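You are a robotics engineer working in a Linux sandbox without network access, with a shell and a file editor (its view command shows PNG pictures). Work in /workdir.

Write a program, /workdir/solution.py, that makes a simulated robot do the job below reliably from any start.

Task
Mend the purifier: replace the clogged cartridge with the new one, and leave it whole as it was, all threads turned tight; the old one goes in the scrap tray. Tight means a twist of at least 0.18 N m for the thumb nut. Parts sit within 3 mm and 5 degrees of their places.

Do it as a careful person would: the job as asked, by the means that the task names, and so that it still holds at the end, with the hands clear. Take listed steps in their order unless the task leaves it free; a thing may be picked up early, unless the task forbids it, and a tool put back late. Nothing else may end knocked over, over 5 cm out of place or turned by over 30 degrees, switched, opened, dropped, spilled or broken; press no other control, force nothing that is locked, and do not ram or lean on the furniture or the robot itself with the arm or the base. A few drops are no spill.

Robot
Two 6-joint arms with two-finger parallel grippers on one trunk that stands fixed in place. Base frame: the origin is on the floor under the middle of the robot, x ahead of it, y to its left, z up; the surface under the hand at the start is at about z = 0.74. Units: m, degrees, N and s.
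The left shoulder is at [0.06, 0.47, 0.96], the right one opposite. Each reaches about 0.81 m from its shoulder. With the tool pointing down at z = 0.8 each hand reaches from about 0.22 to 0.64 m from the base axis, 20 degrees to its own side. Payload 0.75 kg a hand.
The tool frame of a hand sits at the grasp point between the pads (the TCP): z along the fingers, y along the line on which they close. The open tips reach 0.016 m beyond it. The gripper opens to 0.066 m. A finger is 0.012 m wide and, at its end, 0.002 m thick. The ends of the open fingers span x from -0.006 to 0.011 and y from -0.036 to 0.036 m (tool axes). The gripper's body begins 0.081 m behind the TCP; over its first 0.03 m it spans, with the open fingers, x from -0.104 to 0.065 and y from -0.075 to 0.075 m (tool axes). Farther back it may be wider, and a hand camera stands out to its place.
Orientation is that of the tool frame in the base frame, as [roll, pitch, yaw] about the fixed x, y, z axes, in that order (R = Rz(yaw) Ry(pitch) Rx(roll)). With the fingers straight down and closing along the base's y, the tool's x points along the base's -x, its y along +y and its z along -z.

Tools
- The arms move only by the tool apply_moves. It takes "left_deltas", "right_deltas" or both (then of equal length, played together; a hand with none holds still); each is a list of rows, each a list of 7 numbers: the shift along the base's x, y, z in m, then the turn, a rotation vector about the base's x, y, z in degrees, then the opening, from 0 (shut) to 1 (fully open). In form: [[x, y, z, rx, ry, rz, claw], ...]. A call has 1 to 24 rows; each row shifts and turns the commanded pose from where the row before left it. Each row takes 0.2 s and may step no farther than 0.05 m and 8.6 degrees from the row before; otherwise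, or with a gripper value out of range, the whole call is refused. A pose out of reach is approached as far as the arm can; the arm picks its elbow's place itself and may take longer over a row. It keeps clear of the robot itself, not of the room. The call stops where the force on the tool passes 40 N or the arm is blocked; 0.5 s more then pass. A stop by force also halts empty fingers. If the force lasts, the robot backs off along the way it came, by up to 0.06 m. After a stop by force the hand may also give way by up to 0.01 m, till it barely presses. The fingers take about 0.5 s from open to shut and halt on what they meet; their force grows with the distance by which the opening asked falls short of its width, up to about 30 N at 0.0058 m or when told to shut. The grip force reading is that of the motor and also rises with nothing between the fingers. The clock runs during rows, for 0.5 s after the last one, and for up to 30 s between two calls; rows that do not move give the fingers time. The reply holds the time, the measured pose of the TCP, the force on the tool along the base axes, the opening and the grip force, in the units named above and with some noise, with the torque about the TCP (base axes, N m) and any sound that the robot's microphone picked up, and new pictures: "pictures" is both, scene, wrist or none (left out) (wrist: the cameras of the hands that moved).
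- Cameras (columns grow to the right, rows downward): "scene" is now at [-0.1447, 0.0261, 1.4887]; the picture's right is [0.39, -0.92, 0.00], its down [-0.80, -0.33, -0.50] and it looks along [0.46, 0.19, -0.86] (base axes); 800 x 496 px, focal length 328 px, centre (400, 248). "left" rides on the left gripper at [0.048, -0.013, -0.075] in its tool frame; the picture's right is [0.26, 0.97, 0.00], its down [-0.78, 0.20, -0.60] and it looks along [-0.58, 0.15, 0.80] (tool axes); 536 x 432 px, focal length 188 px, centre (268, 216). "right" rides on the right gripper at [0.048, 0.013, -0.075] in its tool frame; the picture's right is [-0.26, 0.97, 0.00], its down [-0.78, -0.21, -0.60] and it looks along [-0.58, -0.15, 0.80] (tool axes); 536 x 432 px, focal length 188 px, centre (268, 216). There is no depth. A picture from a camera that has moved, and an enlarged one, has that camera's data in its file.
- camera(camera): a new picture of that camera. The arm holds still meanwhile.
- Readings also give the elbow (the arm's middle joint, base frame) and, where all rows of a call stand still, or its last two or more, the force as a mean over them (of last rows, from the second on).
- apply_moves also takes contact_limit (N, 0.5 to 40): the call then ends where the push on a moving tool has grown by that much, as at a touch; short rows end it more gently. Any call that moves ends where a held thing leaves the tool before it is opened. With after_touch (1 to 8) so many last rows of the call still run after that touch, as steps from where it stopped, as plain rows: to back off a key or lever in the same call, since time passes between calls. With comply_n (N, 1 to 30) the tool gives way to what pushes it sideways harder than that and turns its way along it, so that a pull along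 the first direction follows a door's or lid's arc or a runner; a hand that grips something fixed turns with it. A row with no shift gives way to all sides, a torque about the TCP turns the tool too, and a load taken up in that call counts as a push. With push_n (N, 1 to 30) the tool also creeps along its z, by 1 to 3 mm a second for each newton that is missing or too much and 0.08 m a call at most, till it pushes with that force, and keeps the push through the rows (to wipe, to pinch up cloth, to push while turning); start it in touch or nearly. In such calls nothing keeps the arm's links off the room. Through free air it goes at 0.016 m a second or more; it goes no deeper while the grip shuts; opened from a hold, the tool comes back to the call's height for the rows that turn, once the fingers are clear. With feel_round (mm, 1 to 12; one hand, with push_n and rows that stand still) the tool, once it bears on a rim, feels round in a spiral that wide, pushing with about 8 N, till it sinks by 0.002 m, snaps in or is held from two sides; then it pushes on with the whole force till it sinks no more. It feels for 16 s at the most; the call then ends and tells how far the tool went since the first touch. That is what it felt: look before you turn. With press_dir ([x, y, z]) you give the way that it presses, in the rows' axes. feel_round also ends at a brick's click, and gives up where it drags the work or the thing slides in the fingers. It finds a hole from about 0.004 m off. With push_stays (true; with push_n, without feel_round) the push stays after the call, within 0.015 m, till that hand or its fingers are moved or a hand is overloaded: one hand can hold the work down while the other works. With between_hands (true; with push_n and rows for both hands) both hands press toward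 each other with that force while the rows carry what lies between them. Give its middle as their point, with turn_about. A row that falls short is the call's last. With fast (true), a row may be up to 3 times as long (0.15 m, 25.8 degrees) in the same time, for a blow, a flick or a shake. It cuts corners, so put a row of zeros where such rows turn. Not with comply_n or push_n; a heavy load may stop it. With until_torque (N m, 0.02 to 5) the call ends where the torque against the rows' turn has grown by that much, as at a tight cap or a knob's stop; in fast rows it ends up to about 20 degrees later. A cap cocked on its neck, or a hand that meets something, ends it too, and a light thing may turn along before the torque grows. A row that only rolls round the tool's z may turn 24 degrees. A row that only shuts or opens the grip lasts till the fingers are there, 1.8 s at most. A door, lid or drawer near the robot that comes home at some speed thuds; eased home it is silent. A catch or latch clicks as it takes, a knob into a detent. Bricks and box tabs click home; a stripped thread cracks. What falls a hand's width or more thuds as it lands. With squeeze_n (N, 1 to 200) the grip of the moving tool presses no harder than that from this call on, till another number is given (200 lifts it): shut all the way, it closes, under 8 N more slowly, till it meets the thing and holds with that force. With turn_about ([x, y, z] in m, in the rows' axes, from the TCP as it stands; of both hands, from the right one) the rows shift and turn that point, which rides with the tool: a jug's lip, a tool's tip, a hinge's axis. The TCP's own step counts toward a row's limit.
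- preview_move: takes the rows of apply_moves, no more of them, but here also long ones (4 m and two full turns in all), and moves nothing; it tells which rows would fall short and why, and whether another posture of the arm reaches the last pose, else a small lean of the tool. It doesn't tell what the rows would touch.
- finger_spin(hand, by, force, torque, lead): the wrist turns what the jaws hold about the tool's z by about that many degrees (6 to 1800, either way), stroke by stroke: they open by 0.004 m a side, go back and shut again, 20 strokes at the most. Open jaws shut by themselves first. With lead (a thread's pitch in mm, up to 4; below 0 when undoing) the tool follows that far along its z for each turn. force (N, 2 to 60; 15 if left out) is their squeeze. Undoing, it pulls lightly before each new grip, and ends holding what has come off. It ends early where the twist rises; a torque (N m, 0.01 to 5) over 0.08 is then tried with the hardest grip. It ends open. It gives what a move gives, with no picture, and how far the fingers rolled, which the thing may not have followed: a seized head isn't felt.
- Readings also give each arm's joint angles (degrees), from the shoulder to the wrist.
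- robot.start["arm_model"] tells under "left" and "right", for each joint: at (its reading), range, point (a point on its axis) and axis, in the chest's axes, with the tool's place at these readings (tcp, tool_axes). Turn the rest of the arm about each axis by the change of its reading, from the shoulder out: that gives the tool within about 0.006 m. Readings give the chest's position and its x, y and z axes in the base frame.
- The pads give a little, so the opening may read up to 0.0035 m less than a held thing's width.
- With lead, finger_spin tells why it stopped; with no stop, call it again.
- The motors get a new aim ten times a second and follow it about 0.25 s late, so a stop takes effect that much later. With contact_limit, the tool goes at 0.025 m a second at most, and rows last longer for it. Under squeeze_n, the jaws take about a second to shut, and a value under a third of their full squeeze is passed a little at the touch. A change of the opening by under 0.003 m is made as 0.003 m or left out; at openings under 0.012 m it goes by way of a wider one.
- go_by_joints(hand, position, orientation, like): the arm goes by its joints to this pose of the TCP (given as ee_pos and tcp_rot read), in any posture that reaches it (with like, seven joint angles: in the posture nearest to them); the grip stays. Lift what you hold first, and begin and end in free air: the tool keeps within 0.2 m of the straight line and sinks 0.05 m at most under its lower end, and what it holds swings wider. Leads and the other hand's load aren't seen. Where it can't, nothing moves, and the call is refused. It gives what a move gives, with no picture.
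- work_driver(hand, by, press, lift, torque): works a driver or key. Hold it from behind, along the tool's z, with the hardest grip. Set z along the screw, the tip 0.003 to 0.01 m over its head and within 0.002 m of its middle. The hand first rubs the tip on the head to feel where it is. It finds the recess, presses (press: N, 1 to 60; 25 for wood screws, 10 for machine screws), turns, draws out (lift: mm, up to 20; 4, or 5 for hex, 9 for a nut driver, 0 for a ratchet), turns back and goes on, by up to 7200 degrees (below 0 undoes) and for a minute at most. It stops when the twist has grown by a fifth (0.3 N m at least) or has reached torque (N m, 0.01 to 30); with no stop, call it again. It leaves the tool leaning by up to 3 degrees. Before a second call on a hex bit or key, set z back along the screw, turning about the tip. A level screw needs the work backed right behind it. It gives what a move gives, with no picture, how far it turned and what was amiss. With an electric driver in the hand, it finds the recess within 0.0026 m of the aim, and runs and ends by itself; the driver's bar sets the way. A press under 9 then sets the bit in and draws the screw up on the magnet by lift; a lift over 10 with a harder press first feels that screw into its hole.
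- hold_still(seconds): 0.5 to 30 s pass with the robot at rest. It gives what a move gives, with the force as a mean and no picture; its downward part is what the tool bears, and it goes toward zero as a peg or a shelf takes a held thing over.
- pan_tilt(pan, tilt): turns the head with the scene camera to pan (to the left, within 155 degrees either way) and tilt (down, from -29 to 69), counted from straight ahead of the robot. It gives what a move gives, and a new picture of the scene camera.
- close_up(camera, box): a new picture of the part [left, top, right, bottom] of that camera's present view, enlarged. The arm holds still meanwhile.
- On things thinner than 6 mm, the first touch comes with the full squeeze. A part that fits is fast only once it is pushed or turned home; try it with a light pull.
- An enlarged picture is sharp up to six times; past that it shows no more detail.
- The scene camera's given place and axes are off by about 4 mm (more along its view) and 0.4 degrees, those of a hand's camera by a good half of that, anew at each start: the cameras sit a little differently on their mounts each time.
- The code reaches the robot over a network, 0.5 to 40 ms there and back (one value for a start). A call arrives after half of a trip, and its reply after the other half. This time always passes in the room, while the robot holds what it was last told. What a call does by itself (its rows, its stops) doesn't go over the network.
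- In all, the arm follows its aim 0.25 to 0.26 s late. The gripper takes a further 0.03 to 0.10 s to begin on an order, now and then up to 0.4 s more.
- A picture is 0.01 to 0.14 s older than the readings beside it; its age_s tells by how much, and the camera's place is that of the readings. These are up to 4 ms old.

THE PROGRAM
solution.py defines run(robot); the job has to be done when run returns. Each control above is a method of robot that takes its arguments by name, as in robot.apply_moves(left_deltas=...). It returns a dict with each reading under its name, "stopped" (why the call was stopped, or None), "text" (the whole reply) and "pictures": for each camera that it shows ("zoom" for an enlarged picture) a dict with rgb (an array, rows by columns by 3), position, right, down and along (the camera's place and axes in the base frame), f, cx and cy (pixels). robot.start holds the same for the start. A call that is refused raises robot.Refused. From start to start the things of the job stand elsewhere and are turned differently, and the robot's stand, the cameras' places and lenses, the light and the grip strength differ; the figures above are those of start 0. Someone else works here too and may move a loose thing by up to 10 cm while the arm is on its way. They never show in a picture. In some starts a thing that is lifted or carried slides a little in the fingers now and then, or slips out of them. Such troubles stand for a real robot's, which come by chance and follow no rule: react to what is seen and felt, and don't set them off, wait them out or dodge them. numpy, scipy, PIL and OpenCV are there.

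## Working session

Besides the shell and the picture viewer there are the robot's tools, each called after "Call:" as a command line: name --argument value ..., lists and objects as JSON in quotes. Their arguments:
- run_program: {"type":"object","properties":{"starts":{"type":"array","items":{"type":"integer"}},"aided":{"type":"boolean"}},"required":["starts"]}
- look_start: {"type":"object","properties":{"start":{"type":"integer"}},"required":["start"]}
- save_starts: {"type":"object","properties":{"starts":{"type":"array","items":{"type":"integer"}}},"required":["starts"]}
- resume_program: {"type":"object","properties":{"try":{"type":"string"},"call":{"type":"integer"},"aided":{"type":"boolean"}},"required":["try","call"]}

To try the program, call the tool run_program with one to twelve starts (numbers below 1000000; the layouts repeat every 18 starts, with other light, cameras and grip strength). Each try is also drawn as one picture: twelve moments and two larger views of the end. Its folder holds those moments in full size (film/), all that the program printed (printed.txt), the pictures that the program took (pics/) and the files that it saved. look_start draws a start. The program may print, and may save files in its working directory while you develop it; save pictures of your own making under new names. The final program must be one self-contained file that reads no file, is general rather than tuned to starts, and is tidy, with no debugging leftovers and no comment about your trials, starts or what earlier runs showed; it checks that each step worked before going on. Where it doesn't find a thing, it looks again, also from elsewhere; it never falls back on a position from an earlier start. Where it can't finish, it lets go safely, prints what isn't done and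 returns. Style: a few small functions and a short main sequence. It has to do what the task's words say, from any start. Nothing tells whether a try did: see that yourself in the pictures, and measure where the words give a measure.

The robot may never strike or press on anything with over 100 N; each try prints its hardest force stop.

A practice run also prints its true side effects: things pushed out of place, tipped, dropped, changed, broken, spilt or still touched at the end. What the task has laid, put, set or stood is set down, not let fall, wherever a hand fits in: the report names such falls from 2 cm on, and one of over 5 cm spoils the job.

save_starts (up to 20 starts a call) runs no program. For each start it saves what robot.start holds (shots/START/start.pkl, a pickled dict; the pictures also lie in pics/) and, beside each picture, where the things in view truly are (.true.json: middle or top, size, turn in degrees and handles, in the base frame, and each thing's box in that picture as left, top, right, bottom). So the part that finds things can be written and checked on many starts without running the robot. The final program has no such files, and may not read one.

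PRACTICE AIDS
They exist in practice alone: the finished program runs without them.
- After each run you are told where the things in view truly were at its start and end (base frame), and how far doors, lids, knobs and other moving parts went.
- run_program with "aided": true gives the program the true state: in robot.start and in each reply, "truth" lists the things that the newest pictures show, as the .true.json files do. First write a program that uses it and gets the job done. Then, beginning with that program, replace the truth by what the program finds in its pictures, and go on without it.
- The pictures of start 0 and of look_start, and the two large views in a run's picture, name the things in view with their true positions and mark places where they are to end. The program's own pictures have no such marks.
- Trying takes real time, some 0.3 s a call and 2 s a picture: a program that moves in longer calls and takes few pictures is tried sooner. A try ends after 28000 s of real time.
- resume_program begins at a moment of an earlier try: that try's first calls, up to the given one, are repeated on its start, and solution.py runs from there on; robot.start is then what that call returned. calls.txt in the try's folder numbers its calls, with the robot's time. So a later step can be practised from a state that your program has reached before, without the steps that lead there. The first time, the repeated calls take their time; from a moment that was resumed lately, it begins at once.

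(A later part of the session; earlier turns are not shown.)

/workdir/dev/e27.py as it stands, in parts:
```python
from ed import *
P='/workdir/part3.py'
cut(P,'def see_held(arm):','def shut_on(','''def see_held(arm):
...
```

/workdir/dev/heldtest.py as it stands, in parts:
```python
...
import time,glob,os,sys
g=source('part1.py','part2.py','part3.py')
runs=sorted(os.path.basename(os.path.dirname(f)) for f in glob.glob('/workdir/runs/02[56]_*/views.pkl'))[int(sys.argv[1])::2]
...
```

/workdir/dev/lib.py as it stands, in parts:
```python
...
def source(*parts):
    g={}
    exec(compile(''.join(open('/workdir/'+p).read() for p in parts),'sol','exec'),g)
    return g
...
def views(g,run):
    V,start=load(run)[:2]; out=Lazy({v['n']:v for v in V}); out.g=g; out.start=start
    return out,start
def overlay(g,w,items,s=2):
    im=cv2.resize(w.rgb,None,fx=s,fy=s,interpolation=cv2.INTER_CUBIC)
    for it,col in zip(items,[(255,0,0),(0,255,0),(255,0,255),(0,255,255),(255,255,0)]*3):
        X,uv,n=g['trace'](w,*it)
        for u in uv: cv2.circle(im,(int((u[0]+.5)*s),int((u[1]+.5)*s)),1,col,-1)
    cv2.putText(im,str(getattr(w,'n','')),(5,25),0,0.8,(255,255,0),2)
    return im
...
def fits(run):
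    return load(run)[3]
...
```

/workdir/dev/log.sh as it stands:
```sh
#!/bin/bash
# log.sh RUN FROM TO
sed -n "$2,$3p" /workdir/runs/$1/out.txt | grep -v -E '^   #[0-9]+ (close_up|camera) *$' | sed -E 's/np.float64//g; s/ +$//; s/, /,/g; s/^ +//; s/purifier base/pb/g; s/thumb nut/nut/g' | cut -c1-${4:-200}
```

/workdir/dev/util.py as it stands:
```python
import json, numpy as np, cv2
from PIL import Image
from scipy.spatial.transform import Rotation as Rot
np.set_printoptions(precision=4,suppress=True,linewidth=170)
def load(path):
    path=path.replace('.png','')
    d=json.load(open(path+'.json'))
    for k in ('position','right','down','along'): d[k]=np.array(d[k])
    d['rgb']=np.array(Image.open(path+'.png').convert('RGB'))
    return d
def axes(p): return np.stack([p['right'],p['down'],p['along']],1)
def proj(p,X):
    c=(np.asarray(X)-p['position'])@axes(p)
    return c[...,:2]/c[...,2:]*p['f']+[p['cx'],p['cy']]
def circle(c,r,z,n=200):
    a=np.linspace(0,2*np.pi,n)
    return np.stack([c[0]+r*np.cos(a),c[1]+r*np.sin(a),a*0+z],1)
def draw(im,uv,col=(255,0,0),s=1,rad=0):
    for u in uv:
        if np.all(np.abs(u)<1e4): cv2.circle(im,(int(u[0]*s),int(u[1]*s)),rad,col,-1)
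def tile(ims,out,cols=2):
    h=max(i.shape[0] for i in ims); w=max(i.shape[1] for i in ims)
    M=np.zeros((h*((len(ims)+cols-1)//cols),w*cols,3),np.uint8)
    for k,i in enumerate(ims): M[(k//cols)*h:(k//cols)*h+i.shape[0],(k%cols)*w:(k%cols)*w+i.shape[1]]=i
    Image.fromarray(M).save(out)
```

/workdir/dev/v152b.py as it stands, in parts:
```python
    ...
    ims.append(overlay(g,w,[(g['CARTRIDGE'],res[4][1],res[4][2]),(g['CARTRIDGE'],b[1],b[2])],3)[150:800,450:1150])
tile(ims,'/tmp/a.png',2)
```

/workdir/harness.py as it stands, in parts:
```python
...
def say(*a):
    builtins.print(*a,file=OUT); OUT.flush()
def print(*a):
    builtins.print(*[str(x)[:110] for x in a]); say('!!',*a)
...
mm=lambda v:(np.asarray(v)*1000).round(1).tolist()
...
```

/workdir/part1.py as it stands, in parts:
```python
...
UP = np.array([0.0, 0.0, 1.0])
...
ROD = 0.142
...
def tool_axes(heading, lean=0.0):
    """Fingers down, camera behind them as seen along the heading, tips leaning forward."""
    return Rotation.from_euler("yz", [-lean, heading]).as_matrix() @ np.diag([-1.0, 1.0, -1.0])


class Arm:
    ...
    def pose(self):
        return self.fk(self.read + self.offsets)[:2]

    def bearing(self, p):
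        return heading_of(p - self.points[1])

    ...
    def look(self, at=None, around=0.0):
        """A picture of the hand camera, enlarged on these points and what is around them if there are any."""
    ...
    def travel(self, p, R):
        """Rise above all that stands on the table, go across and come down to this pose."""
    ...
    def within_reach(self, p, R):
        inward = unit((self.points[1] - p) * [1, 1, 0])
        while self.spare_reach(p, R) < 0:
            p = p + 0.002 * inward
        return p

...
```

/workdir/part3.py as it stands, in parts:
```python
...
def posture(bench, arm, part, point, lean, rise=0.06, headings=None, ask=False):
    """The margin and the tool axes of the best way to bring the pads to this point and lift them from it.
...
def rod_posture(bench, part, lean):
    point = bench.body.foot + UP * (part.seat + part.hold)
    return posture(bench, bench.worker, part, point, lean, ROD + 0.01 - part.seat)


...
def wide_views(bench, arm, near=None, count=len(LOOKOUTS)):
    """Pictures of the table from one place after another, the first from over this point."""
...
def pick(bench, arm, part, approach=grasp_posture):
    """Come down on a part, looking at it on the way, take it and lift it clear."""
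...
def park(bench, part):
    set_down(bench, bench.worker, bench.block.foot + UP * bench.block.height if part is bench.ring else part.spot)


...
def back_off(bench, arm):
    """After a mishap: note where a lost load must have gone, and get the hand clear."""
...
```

View /workdir/runs/027_start200/film.png

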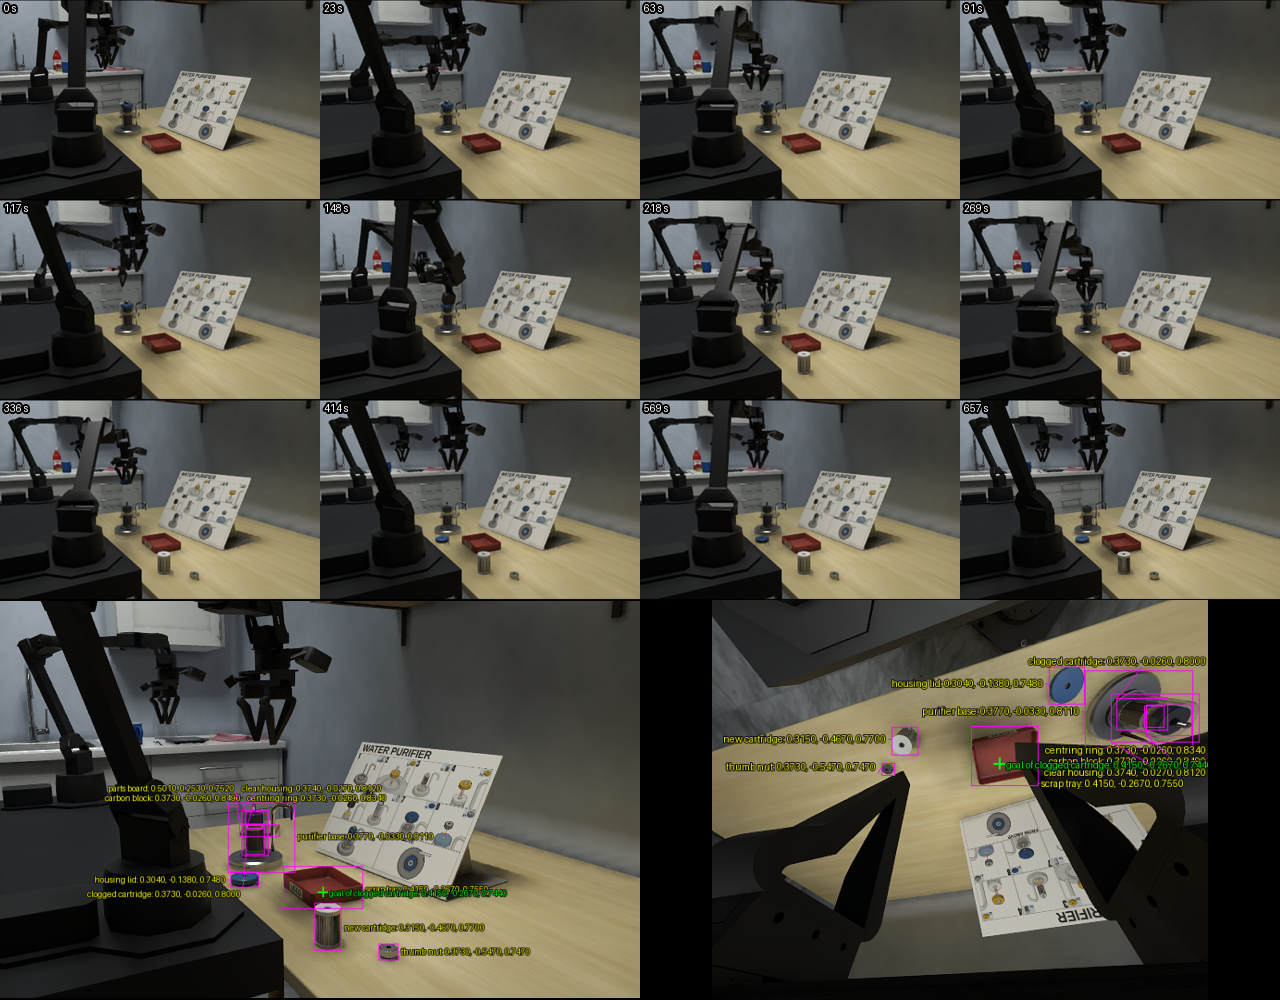

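```bash
cd /workdir; dev/log.sh 027_start200 377 430 210; echo; for r in 027_start204 026_start171 026_start172 025_start162 025_start152; do echo == $r; n=$(grep -n "housing with its lid slipped" runs/$r/out.txt | head -1 | cut -d: -f1); [ -n "$n" ] && dev/log.sh $r $((n-5)) $((n+1)) 200; done
```

```text
> pick  right housing with its lid
#236 t=315.3 r p=[378.4,-550.5,71.9] F=[1.2,-0.4,-1.5] Mz=-0.02 j4=124.8 j7=-1.1 w=0.066 {'squeeze_n': 200}
#237 t=317.2 r p=[375.1,-550.4,184.7] F=[0.7,-0.4,-2.4] Mz=-0.03 j4=117.5 j7=-0.9 w=0.066
#238 t=318.0 r p=[375.2,-550.4,184.8] F=[1.7,-0.4,-0.8] Mz=0.0 j4=117.5 j7=-0.9 w=0.066 {'position': [0.3744447773595353,-0.5470933020069397,0.9312120422536345],'like': [-15.3,-0.3,0.0,117.5,2.8,64.1,-0.9],'ori
#239 t=322.1 r p=[376.8,-26.7,214.4] F=[-4.0,-5.3,-0.9] Mz=0.01 j4=53.8 j7=45.7 w=0.066
fit@240 q=0.73 moved=[0.1,-0.0,0.2] at=[376.2,-27.1,0.2] axis=[-3.0,-2.1,1000.0]
#241 t=323.8 r p=[377.6,-26.5,146.0] F=[1.4,1.7,1.5] Mz=-0.02 j4=63.6 j7=46.8 w=0.066
fit@242 q=0.78 moved=[0.7,0.4,0.1] at=[376.5,-27.0,0.2] axis=[-3.5,-2.6,1000.0]
#243 t=325.2 r p=[378.0,-26.3,134.1] F=[0.8,0.4,1.6] Mz=-0.02 j4=64.4 j7=46.7 w=0.066
#244 t=326.6 r p=[378.1,-26.6,122.2] F=[0.3,1.5,1.9] Mz=-0.01 j4=65.6 j7=46.7 w=0.066
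#245 t=327.5 r p=[377.7,-27.6,116.2] F=[-0.4,0.9,1.0] Mz=0.05 j4=66.2 j7=46.7 w=0.066
#246 t=328.4 r p=[377.9,-27.9,115.2] F=[-1.4,-2.2,0.7] Mz=0.03 j4=66.2 j7=46.7 w=0.066
#247 t=329.3 r p=[378.1,-28.4,114.8] F=[-2.0,-3.8,0.5] Mz=-0.03 j4=66.1 j7=47.2 w=0.066
#248 t=330.2 r p=[379.1,-26.3,116.8] F=[-3.5,-4.4,0.2] Mz=0.01 j4=65.7 j7=47.2 w=0.066
> take  right housing with its lid
#249 t=331.6 r p=[379.5,-26.2,116.7] F=[-0.7,-0.4,0.4] Mz=-0.03 j4=65.5 j7=47.2 w=0.0569 {'squeeze_n': 200}
< take ([13.8,-0.0,93.5],[-107.9,0.0,-994.2])
#250 t=335.8 r p=[379.1,-25.2,243.4] F=[-3.8,-6.1,-2.6] Mz=-0.05 j4=46.6 j7=45.2 w=0.0568
> set_down  right
#251 t=337.1 r p=[378.8,-25.2,256.9] F=[-4.8,-7.8,-2.4] Mz=0.0 j4=43.4 j7=45.2 w=0.0568
#252 t=337.8 r p=[378.6,-26.0,257.8] F=[-3.8,-5.6,-3.0] Mz=0.03 j4=43.2 j7=45.2 w=0.0568 {'position': [0.3769941334601936,-0.027640078687171235,1.0071416894572938],'like': [54.9,39.1,0.0,43.4,-1.4,94.4,45.2],'o
#253 t=340.3 r p=[322.1,-147.0,258.8] F=[3.2,5.5,0.9] Mz=-0.01 j4=93.0 j7=-0.8 w=0.0568
#254 t=342.2 r p=[322.8,-146.2,135.3] F=[1.0,0.8,1.2] Mz=0.0 j4=106.0 j7=-1.5 w=0.0568
< see_held ('housing with its lid',[13.8,-0.0,93.5],[-107.9,0.0,-994.2],'q',[(0.34),(0.34)])
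#256 t=345.6 r p=[323.5,-147.0,106.0] F=[0.7,0.5,1.2] Mz=-0.04 j4=108.0 j7=-0.8 w=0.0566     cpu=1.7
#257 t=346.5 r p=[323.4,-147.3,104.9] F=[0.3,-0.6,0.7] Mz=0.0 j4=108.1 j7=-0.8 w=0.0566
#258 t=347.4 r p=[323.1,-147.5,104.6] F=[1.5,0.8,0.9] Mz=0.01 j4=108.1 j7=-0.8 w=0.0566
#259 t=348.3 r p=[323.0,-147.7,104.4] F=[-0.1,-0.2,0.2] Mz=0.0 j4=108.1 j7=-0.8 w=0.0566
> lower right
#260 t=349.2 r p=[321.7,-147.8,101.6] F=[1.4,0.5,2.0] Mz=0.0 j4=108.5 j7=-1.0 w=0.0566
#261 t=350.2 r p=[321.7,-147.9,98.7] F=[0.4,0.2,2.5] Mz=0.03 j4=108.7 j7=-1.1 w=0.0566
#262 t=351.1 r p=[321.6,-147.9,96.3] F=[-0.1,0.2,1.3] Mz=0.04 j4=108.7 j7=-1.1 w=0.0566
#263 t=352.0 r p=[321.5,-147.8,94.1] F=[0.8,1.6,1.2] Mz=0.04 j4=108.9 j7=-1.1 w=0.0566
#264 t=352.9 r p=[321.8,-147.4,91.3] F=[0.7,0.5,1.9] Mz=-0.01 j4=108.9 j7=-1.1 w=0.0566
#265 t=353.8 r p=[321.5,-147.5,88.4] F=[1.0,0.2,1.1] Mz=0.06 j4=109.1 j7=-1.4 w=0.0566
#266 t=354.7 r p=[321.1,-148.0,86.4] F=[1.8,1.0,1.9] Mz=0.0 j4=109.3 j7=-1.4 w=0.0566
#267 t=355.7 r p=[321.7,-147.8,83.3] F=[0.7,0.7,1.0] Mz=-0.05 j4=109.3 j7=-0.9 w=0.0566
#268 t=356.6 r p=[321.6,-147.7,80.6] F=[0.3,0.7,1.4] Mz=0.01 j4=109.5 j7=-0.9 w=0.0566
#269 t=357.5 r p=[321.6,-147.8,78.5] F=[1.5,0.9,1.8] Mz=0.02 j4=109.5 j7=-0.9 w=0.0566
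#270 t=358.4 r p=[321.7,-147.7,75.7] F=[0.5,1.1,1.4] Mz=0.02 j4=109.5 j7=-0.9 w=0.0566
< lower (-18.7,[320.0,-150.0,0.0],[13.8,-0.0,93.5])
#271 t=359.3 r p=[321.6,-147.8,75.5] F=[0.6,0.5,0.5] Mz=0.07 j4=109.6 j7=-0.9 w=0.0566
#272 t=360.2 r p=[321.4,-147.8,75.4] F=[0.6,-0.3,1.3] Mz=-0.01 j4=109.6 j7=-1.3 w=0.066 {'squeeze_n': 200}
#273 t=362.4 r p=[319.4,-148.2,120.0] F=[0.1,-1.2,-3.5] Mz=0.03 j4=107.6 j7=-1.5 w=0.066
fit@274 q=0.21 moved=[-8.3,5.3,1.4] at=[311.0,-145.7,-17.4] axis=[0.0,-0.7,1000.0]
!! Mishap: the housing with its lid does not stand where it was put
> back_off  left
> back_off  right
#275 t=364.6 r p=[318.9,-149.5,168.3] F=[0.4,0.0,-2.6] Mz=-0.03 j4=103.9 j7=-1.2 w=0.066
> find  housing with its lid

== 027_start204
#260 t=346.0 r p=[417.7,-45.3,116.2] F=[0.3,1.8,1.8] Mz=-0.02 j4=64.6 j7=67.3 w=0.0659
> take  right housing with its lid
#261 t=347.5 r p=[417.7,-45.3,116.1] F=[-2.0,-3.0,2.4] Mz=0.01 j4=64.5 j7=67.0 w=0.0565 {'squeeze_n': 200}
< take ([20.0,-0.2,91.5],[-208.1,2.1,-978.1])
#262 t=350.4 r p=[417.7,-46.8,205.4] F=[0.5,0.1,-2.4] Mz=0.02 j4=53.7 j7=64.5 w=0.0  stopped in row 13 (right hand): the held thing left the tool; the commanded pose is now the measured one
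!! Mishap: the housing with its lid slipped out of the fingers
> back_off  left
== 026_start171
#233 t=321.9 r p=[438.1,-125.7,116.5] F=[1.3,0.5,1.0] Mz=0.01 j4=73.5 j7=-60.5 w=0.0658
> take  right housing with its lid
#234 t=323.3 r p=[438.0,-125.7,116.1] F=[0.7,1.3,5.5] Mz=-0.01 j4=73.5 j7=-60.4 w=0.0567 {'squeeze_n': 200}
< take ([2.6,-0.0,93.4],[0.3,0.3,-1000.0])
#235 t=325.2 r p=[437.3,-126.6,164.5] F=[-0.4,0.0,-2.6] Mz=0.03 j4=69.6 j7=-60.4 w=0.0  stopped in row 7 (right hand): the held thing left the tool; the commanded pose is now the measured one
!! Mishap: the housing with its lid slipped out of the fingers
> back_off  left
== 026_start172
#184 t=257.5 l p=[479.9,128.5,115.6] F=[-1.6,1.3,0.1] Mz=0.01 j4=60.5 j7=1.5 w=0.0659
> take  left housing with its lid
#185 t=259.0 l p=[480.4,128.0,115.3] F=[2.8,-1.4,8.5] Mz=-0.05 j4=60.5 j7=1.3 w=0.0567 {'squeeze_n': 200}
< take ([3.0,0.0,92.7],[3.4,-0.1,-1000.0])
#186 t=261.8 l p=[481.2,127.3,175.8] F=[0.8,0.0,0.2] Mz=0.02 j4=53.7 j7=1.5 w=0.0  stopped in row 9 (left hand): the held thing left the tool; the commanded pose is now the measured one
!! Mishap: the housing with its lid slipped out of the fingers
> back_off  left
== 025_start162
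== 025_start152
```

```bash
cd /workdir/dev; cat > slips.py <<'E'
import re,glob,numpy as np
tot=0
for f in sorted(glob.glob('/workdir/runs/0[12][0-9]_*/out.txt')):
    run=f.split('/')[-2]
    if run[:3] in('022','023','024') or run[:3]<'012': continue
    L=open(f).read().split('\n'); tot+=1
    takes=0; p0=None; t0=0
    for i,l in enumerate(L):
        if l.startswith('> take') or l.startswith('< comes_away True'):
            takes+=1
            for m in (L[i+1] if l.startswith('> take') else L[i-1],):
                g=re.search(r't=([\d.]+) . p=(\[.*?\])',m)
                if g: t0=float(g.group(1)); p0=np.array(eval(g.group(2)))
        if 'left the tool' in l:
            g=re.search(r't=([\d.]+) . p=(\[.*?\])',l)
            nxt=[m for m in L[i+1:i+4] if m.startswith('!!')]
            print(run,'take',takes,'dt',round(float(g.group(1))-t0,1),'from',p0,'d',(np.array(eval(g.group(2)))-p0).round(0),nxt[:1])
print(tot)
E
python slips.py
```

```text
012_start111 take 8 dt 16.4 from [254.8 260.2  44.6] d [  69. -241.  126.] ['!! Mishap: the centring ring slipped out of the fingers']Traceback (most recent call last):
  File "/workdir/dev/slips.py", line 17, in <module>
    print(run,'take',takes,'dt',round(float(g.group(1))-t0,1),'from',p0,'d',(np.array(eval(g.group(2)))-p0).round(0),nxt[:1])
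                                                                             ~~~~~~~~~~~~~~~~~~~~~~~~~~^~~
TypeError: unsupported operand type(s) for -: 'float' and 'NoneType'
```

```bash
cd /workdir/dev; cat > v200.py <<'E'
from lib import *
g=source('part1.py','part2.py','part3.py')
run='027_start200'
V,start=views(g,run); F=fits(run)
ns=[n for n in V.keys() if 238<n<290]; print(ns)
ims=[]
for n in (242,255,274,ns[ns.index(274)+1],ns[ns.index(274)+2],ns[ns.index(274)+3]):
    ims.append(overlay(g,V[n],[],1.2))
tile(ims,'/tmp/a.png',3)
print([t for t in V[274].truth if 'lid' in t['name'] or 'housing' in t['name']])
print([t for t in V[255].truth if 'lid' in t['name'] or 'housing' in t['name']])
E
python v200.py; cat exp_drop.py
```

```text
[240, 242, 255, 274, 279, 280, 281, 282, 283, 286, 287, 288, 289]
[{'name': 'clear housing', 'centre': [0.374, -0.027, 0.812], 'size': [0.058, 0.058, 0.1], 'yaw': -59.0, 'tilt': 0, 'foot_top_z': [0.762, 0.862]}, {'name': 'housing lid', 'centre': [0.304, -0.138, 0.748], 'size': [0.058, 0.058, 0.016], 'yaw': -20.0, 'tilt': 0, 'foot_top_z': [0.74, 0.756]}]
[{'name': 'clear housing', 'centre': [0.374, -0.027, 0.812], 'size': [0.058, 0.058, 0.1], 'yaw': -59.0, 'tilt': 0, 'foot_top_z': [0.762, 0.862]}, {'name': 'housing lid', 'centre': [0.318, -0.148, 0.862], 'size': [0.058, 0.058, 0.016], 'yaw': -21.0, 'tilt': 13, 'foot_top_z': [0.845, 0.878]}]


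def print(*a): say('!!',*a)
def steps(bench):
    rng=np.random.default_rng(int(abs(bench.robot.start['left_ee_pos'][0])*1e4)); done=set()
    def truth(name):
        v=bench.worker.look(); say('TRUTH',tru((name,)))
    def dropper(k):
        def deliver(bench,part):
            arm=bench.worker
            if k in done:
                say('RECOVERED',k); return park(bench,part)
            done.add(k)
            if part is bench.nut:
                s=rng.uniform(0.45,1.0); spot=bench.body.foot+s*(part.spot-bench.body.foot); spot[0]=max(spot[0],0.33)
                R=tool_axes(arm.bearing(spot)+rng.uniform(-1.5,1.5),rng.uniform(-0.3,0.3))
                arm.travel(arm.within_reach(spot+UP*0.17,R),R)
                part,arm.load=arm.load,None; arm.grip(0.04); arm.load=part
                arm.grip(0)
            else:
                spot=free_spot(bench,arm,part,TIPPING); h=heading_of(-posture(bench,arm,part,spot+UP*part.hold,TIPPING)[1][:,0])
                lay(bench,arm,spot,tool_axes(h,part.lean)); find(bench,part)
                pick(bench,arm,part,partial(tip_posture,h)); lay(bench,arm,spot,tool_axes(h,part.lean))
                raise Trouble('tipped on purpose')
        return deliver
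    def ring_last(bench,part):
        dropper('ring')(bench,part)
    return [("look", None, partial(survey, bench)),
            ("ready", bench.new, partial(make_ready, bench, bench.new)),
            ("room", None, partial(book_spots, bench)),
            *[(f"nut {k}",bench.nut,partial(carry,bench,bench.nut,dropper(k))) for k in range(4)],
            ("housing",bench.housing,partial(carry,bench,bench.housing,park)),
            ("block",bench.block,partial(carry,bench,bench.block,dropper('block'))),
            ("ring",bench.ring,partial(carry,bench,bench.ring,dropper('ring')))]
```

View /tmp/a.png

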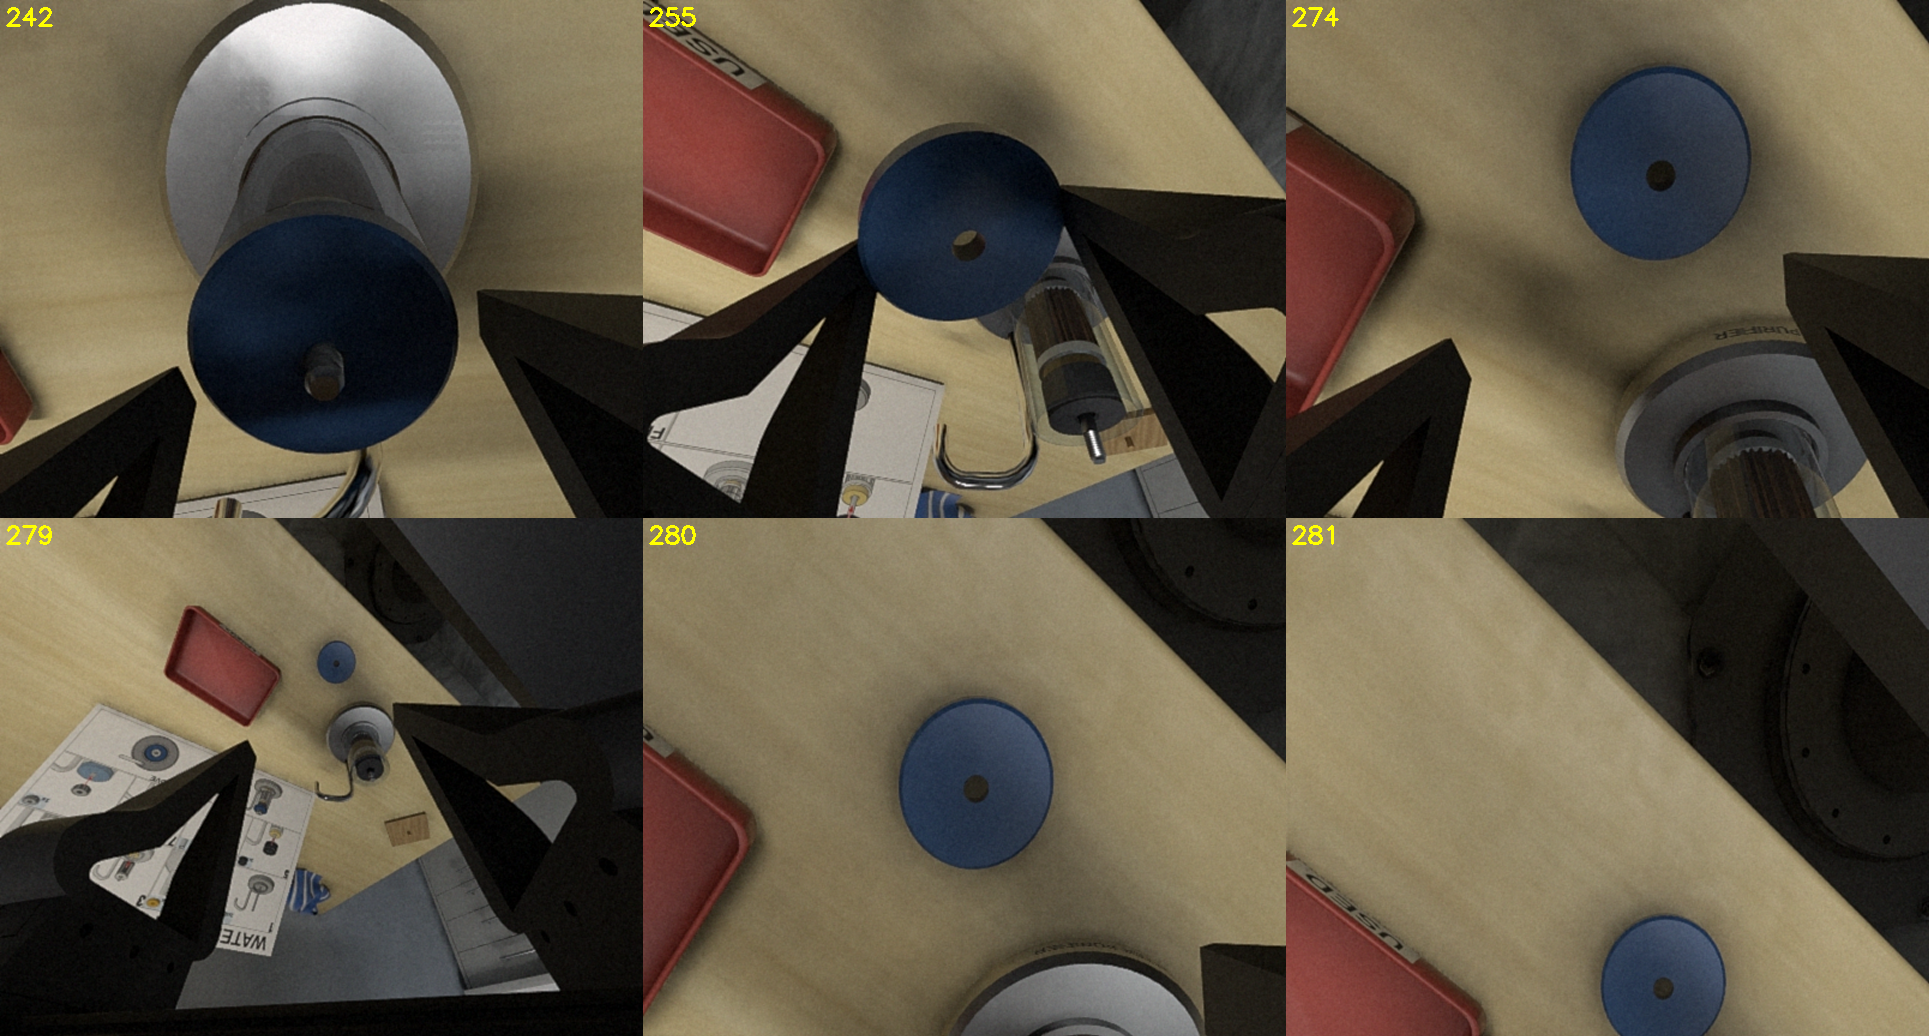

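```bash
cd /workdir/dev; sed -i 's/takes=0; p0=None; t0=0/takes=0; p0=np.zeros(3); t0=0/' slips.py; python slips.py; grep -l "" ../runs/0[012]*/printed.txt | wc -l; grep -h "slipped" ../runs/0{0,1}*/printed.txt | sort | uniq -c
```

```text
012_start111 take 8 dt 16.4 from [254.8 260.2  44.6] d [  69. -241.  126.] ['!! Mishap: the centring ring slipped out of the fingers']
014_start125 take 0 dt 137.2 from [0. 0. 0.] d [364.  65. 173.] []
015_start109 take 0 dt 276.6 from [0. 0. 0.] d [360.  51. 162.] []
015_start119 take 0 dt 135.5 from [0. 0. 0.] d [348.  21. 157.] []
015_start119 take 0 dt 156.1 from [0. 0. 0.] d [349.  20. 157.] []
015_start119 take 0 dt 195.1 from [0. 0. 0.] d [346.  16. 154.] []
015_start119 take 0 dt 216.8 from [0. 0. 0.] d [319.   2. 155.] []
015_start119 take 0 dt 237.5 from [0. 0. 0.] d [342.  20. 155.] []
015_start119 take 0 dt 257.5 from [0. 0. 0.] d [345.  19. 156.] []
015_start119 take 0 dt 277.6 from [0. 0. 0.] d [345.  19. 159.] []
015_start119 take 0 dt 294.1 from [0. 0. 0.] d [324.   7. 159.] []
015_start119 take 0 dt 313.3 from [0. 0. 0.] d [319.   6. 161.] []
015_start119 take 0 dt 334.4 from [0. 0. 0.] d [321.  11. 151.] []
015_start121 take 0 dt 195.6 from [0. 0. 0.] d [312.  16. 160.] []
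015_start121 take 0 dt 213.2 from [0. 0. 0.] d [312.  17. 162.] []
015_start121 take 0 dt 245.2 from [0. 0. 0.] d [306.  11. 157.] []
015_start127 take 0 dt 236.3 from [0. 0. 0.] d [364.  46. 162.] []
015_start127 take 0 dt 285.2 from [0. 0. 0.] d [361.  42. 150.] []
015_start134 take 0 dt 266.2 from [0. 0. 0.] d [428. 102. 166.] []
015_start134 take 0 dt 290.5 from [0. 0. 0.] d [412.  90. 167.] []
015_start137 take 0 dt 187.9 from [0. 0. 0.] d [341.  24. 163.] []
015_start137 take 0 dt 204.1 from [0. 0. 0.] d [344.  20. 167.] []
015_start137 take 0 dt 268.2 from [0. 0. 0.] d [334.  15. 155.] []
017_start119 take 0 dt 79.8 from [0. 0. 0.] d [332.   9. 161.] []
017_start119 take 0 dt 168.6 from [0. 0. 0.] d [335.  16. 165.] []
017_start119 take 0 dt 207.7 from [0. 0. 0.] d [321.   6. 164.] []
017_start119 take 0 dt 237.1 from [0. 0. 0.] d [342.  23. 163.] []
017_start119 take 0 dt 279.4 from [0. 0. 0.] d [331.  15. 162.] []
017_start121 take 0 dt 75.1 from [0. 0. 0.] d [328.  14. 158.] []
017_start121 take 0 dt 114.2 from [0. 0. 0.] d [322.  11. 164.] []
017_start121 take 0 dt 130.6 from [0. 0. 0.] d [319.  10. 160.] []
017_start124 take 0 dt 219.2 from [0. 0. 0.] d [340. 125. 165.] []
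017_start127 take 0 dt 111.2 from [0. 0. 0.] d [350.  42. 160.] []
018_start119 take 0 dt 65.7 from [0. 0. 0.] d [315.   2. 159.] []
019_start138 take 0 dt 242.5 from [0. 0. 0.] d [375.  31. 155.] []
020_start155 take 4 dt 7.1 from [364.2  30.5 109.5] d [-92. 225.  79.] ['!! Mishap: the centring ring slipped out of the fingers']
021_start148 take 7 dt 6.8 from [484.8  76.6 109.3] d [-181.  101.   78.] ['!! Mishap: the centring ring slipped out of the fingers']
021_start152 take 4 dt 4.3 from [422.9  98.1 168.8] d [18. 56. 18.] ['!! Mishap: the thumb nut slipped out of the fingers']
021_start162 take 11 dt 3.4 from [309.3 420.8  20.2] d [ -2.  -0. 169.] ['!! Mishap: the thumb nut slipped out of the fingers']
025_start152 take 3 dt 14.4 from [311.3  22.5 286.8] d [-23. 126. -29.] ['!! Mishap: the new cartridge slipped out of the fingers']
025_start162 take 3 dt 1.7 from [510.6 192.1 120.4] d [-4.  1. 26.] ['!! Mishap: the carbon block slipped out of the fingers']
025_start167 take 0 dt 180.4 from [0. 0. 0.] d [377. 132. 156.] []
025_start167 take 11 dt 1.4 from [267.4 363.   44.4] d [ 1.  1. 15.] ['!! Mishap: the centring ring slipped out of the fingers']
025_start167 take 12 dt 8.0 from [267.2 361.   44. ] d [  95. -236.  144.] ['!! Mishap: the centring ring slipped out of the fingers']
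026_start152 take 8 dt 242.2 from [430.2  93.8  85.1] d [-118.  -51.  187.] ['!! Mishap: the clogged cartridge slipped out of the fingers']
026_start171 take 4 dt 1.9 from [ 438.  -125.7  116.1] d [-1. -1. 48.] ['!! Mishap: the housing with its lid slipped out of the fingers']
026_start172 take 2 dt 2.8 from [480.4 128.  115.3] d [ 1. -1. 61.] ['!! Mishap: the housing with its lid slipped out of the fingers']
027_start204 take 3 dt 12.5 from [416.  -46.  167.4] d [ -32. -505. -103.] ['!! Mishap: the thumb nut slipped out of the fingers']
027_start204 take 5 dt 2.9 from [417.7 -45.3 116.1] d [ 0. -2. 89.] ['!! Mishap: the housing with its lid slipped out of the fingers']
123
65
      1 Mishap: the centring ring slipped out of the fingers
      1 Trying again: the thumb nut slipped out of the fingers
```

```bash
cd /workdir; cat > dev/exp_housing.py <<'E'


def print(*a): say('!!',*a)
def steps(bench):
    def report():
        arm=bench.worker
        try: back_off(bench,arm)
        except Trouble: pass
        T={}
        for v in wide_views(bench,arm,bench.housing.foot,3):
            for t in arm.robot.truth or []:
                if 'housing' in t['name']: T[t['name']]=t
            for t in T.values(): arm.look(np.array(t['centre']),0.07)
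        builtins.print('RESULT',[(t['name'][:7],t['centre'],t['tilt']) for t in T.values()],'hand',mm(HAND[0]))
        for t in T.values():
            c=np.array(t['centre']); R=tool_axes(arm.bearing(c))
            for h in (0.10,0.05):
                arm.travel(arm.within_reach(np.r_[c[:2],max(t['foot_top_z'][1]+h,0.93)]+0.02*R[:,0],R),R); arm.look(); arm.look(c,0.06)
    HAND=[None]
    def shuttle():
        arm,part=bench.worker,bench.housing
        try:
            pick(bench,arm,part)
            for k in range(7):
                Rr=rod_posture(bench,part,part.lean)[1]
                Rs=posture(bench,arm,part,part.spot+UP*part.hold,part.lean)[1]
                for _ in range(2):
                    arm.travel(part.spot+UP*0.04-Rs@part.in_hand[0],Rs)
                    arm.travel(arm.within_reach(bench.body.foot+UP*(ROD+0.025)-Rr@part.in_hand[0],Rr),Rr)
                park(bench,part); pick(bench,arm,part)
            park(bench,part); builtins.print('no slip')
        except Trouble as t:
            HAND[0]=arm.pose[0]; builtins.print(k if 'k' in dir() else -1,t)
            if part in bench.stack or part in bench.loose: pass
            try: report()
            except Trouble as t: builtins.print('report',t)
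    return [("look", None, partial(survey, bench)),
            ("room", None, partial(book_spots, bench)),
            ("nut",bench.nut,partial(carry,bench,bench.nut,park)),
            ("shuttle",None,shuttle)]
E
cat part1.py part2.py part3.py harness.py dev/exp_housing.py > solution.py; python -c "import ast;ast.parse(open('solution.py').read())"
```

```text
(no output)
```

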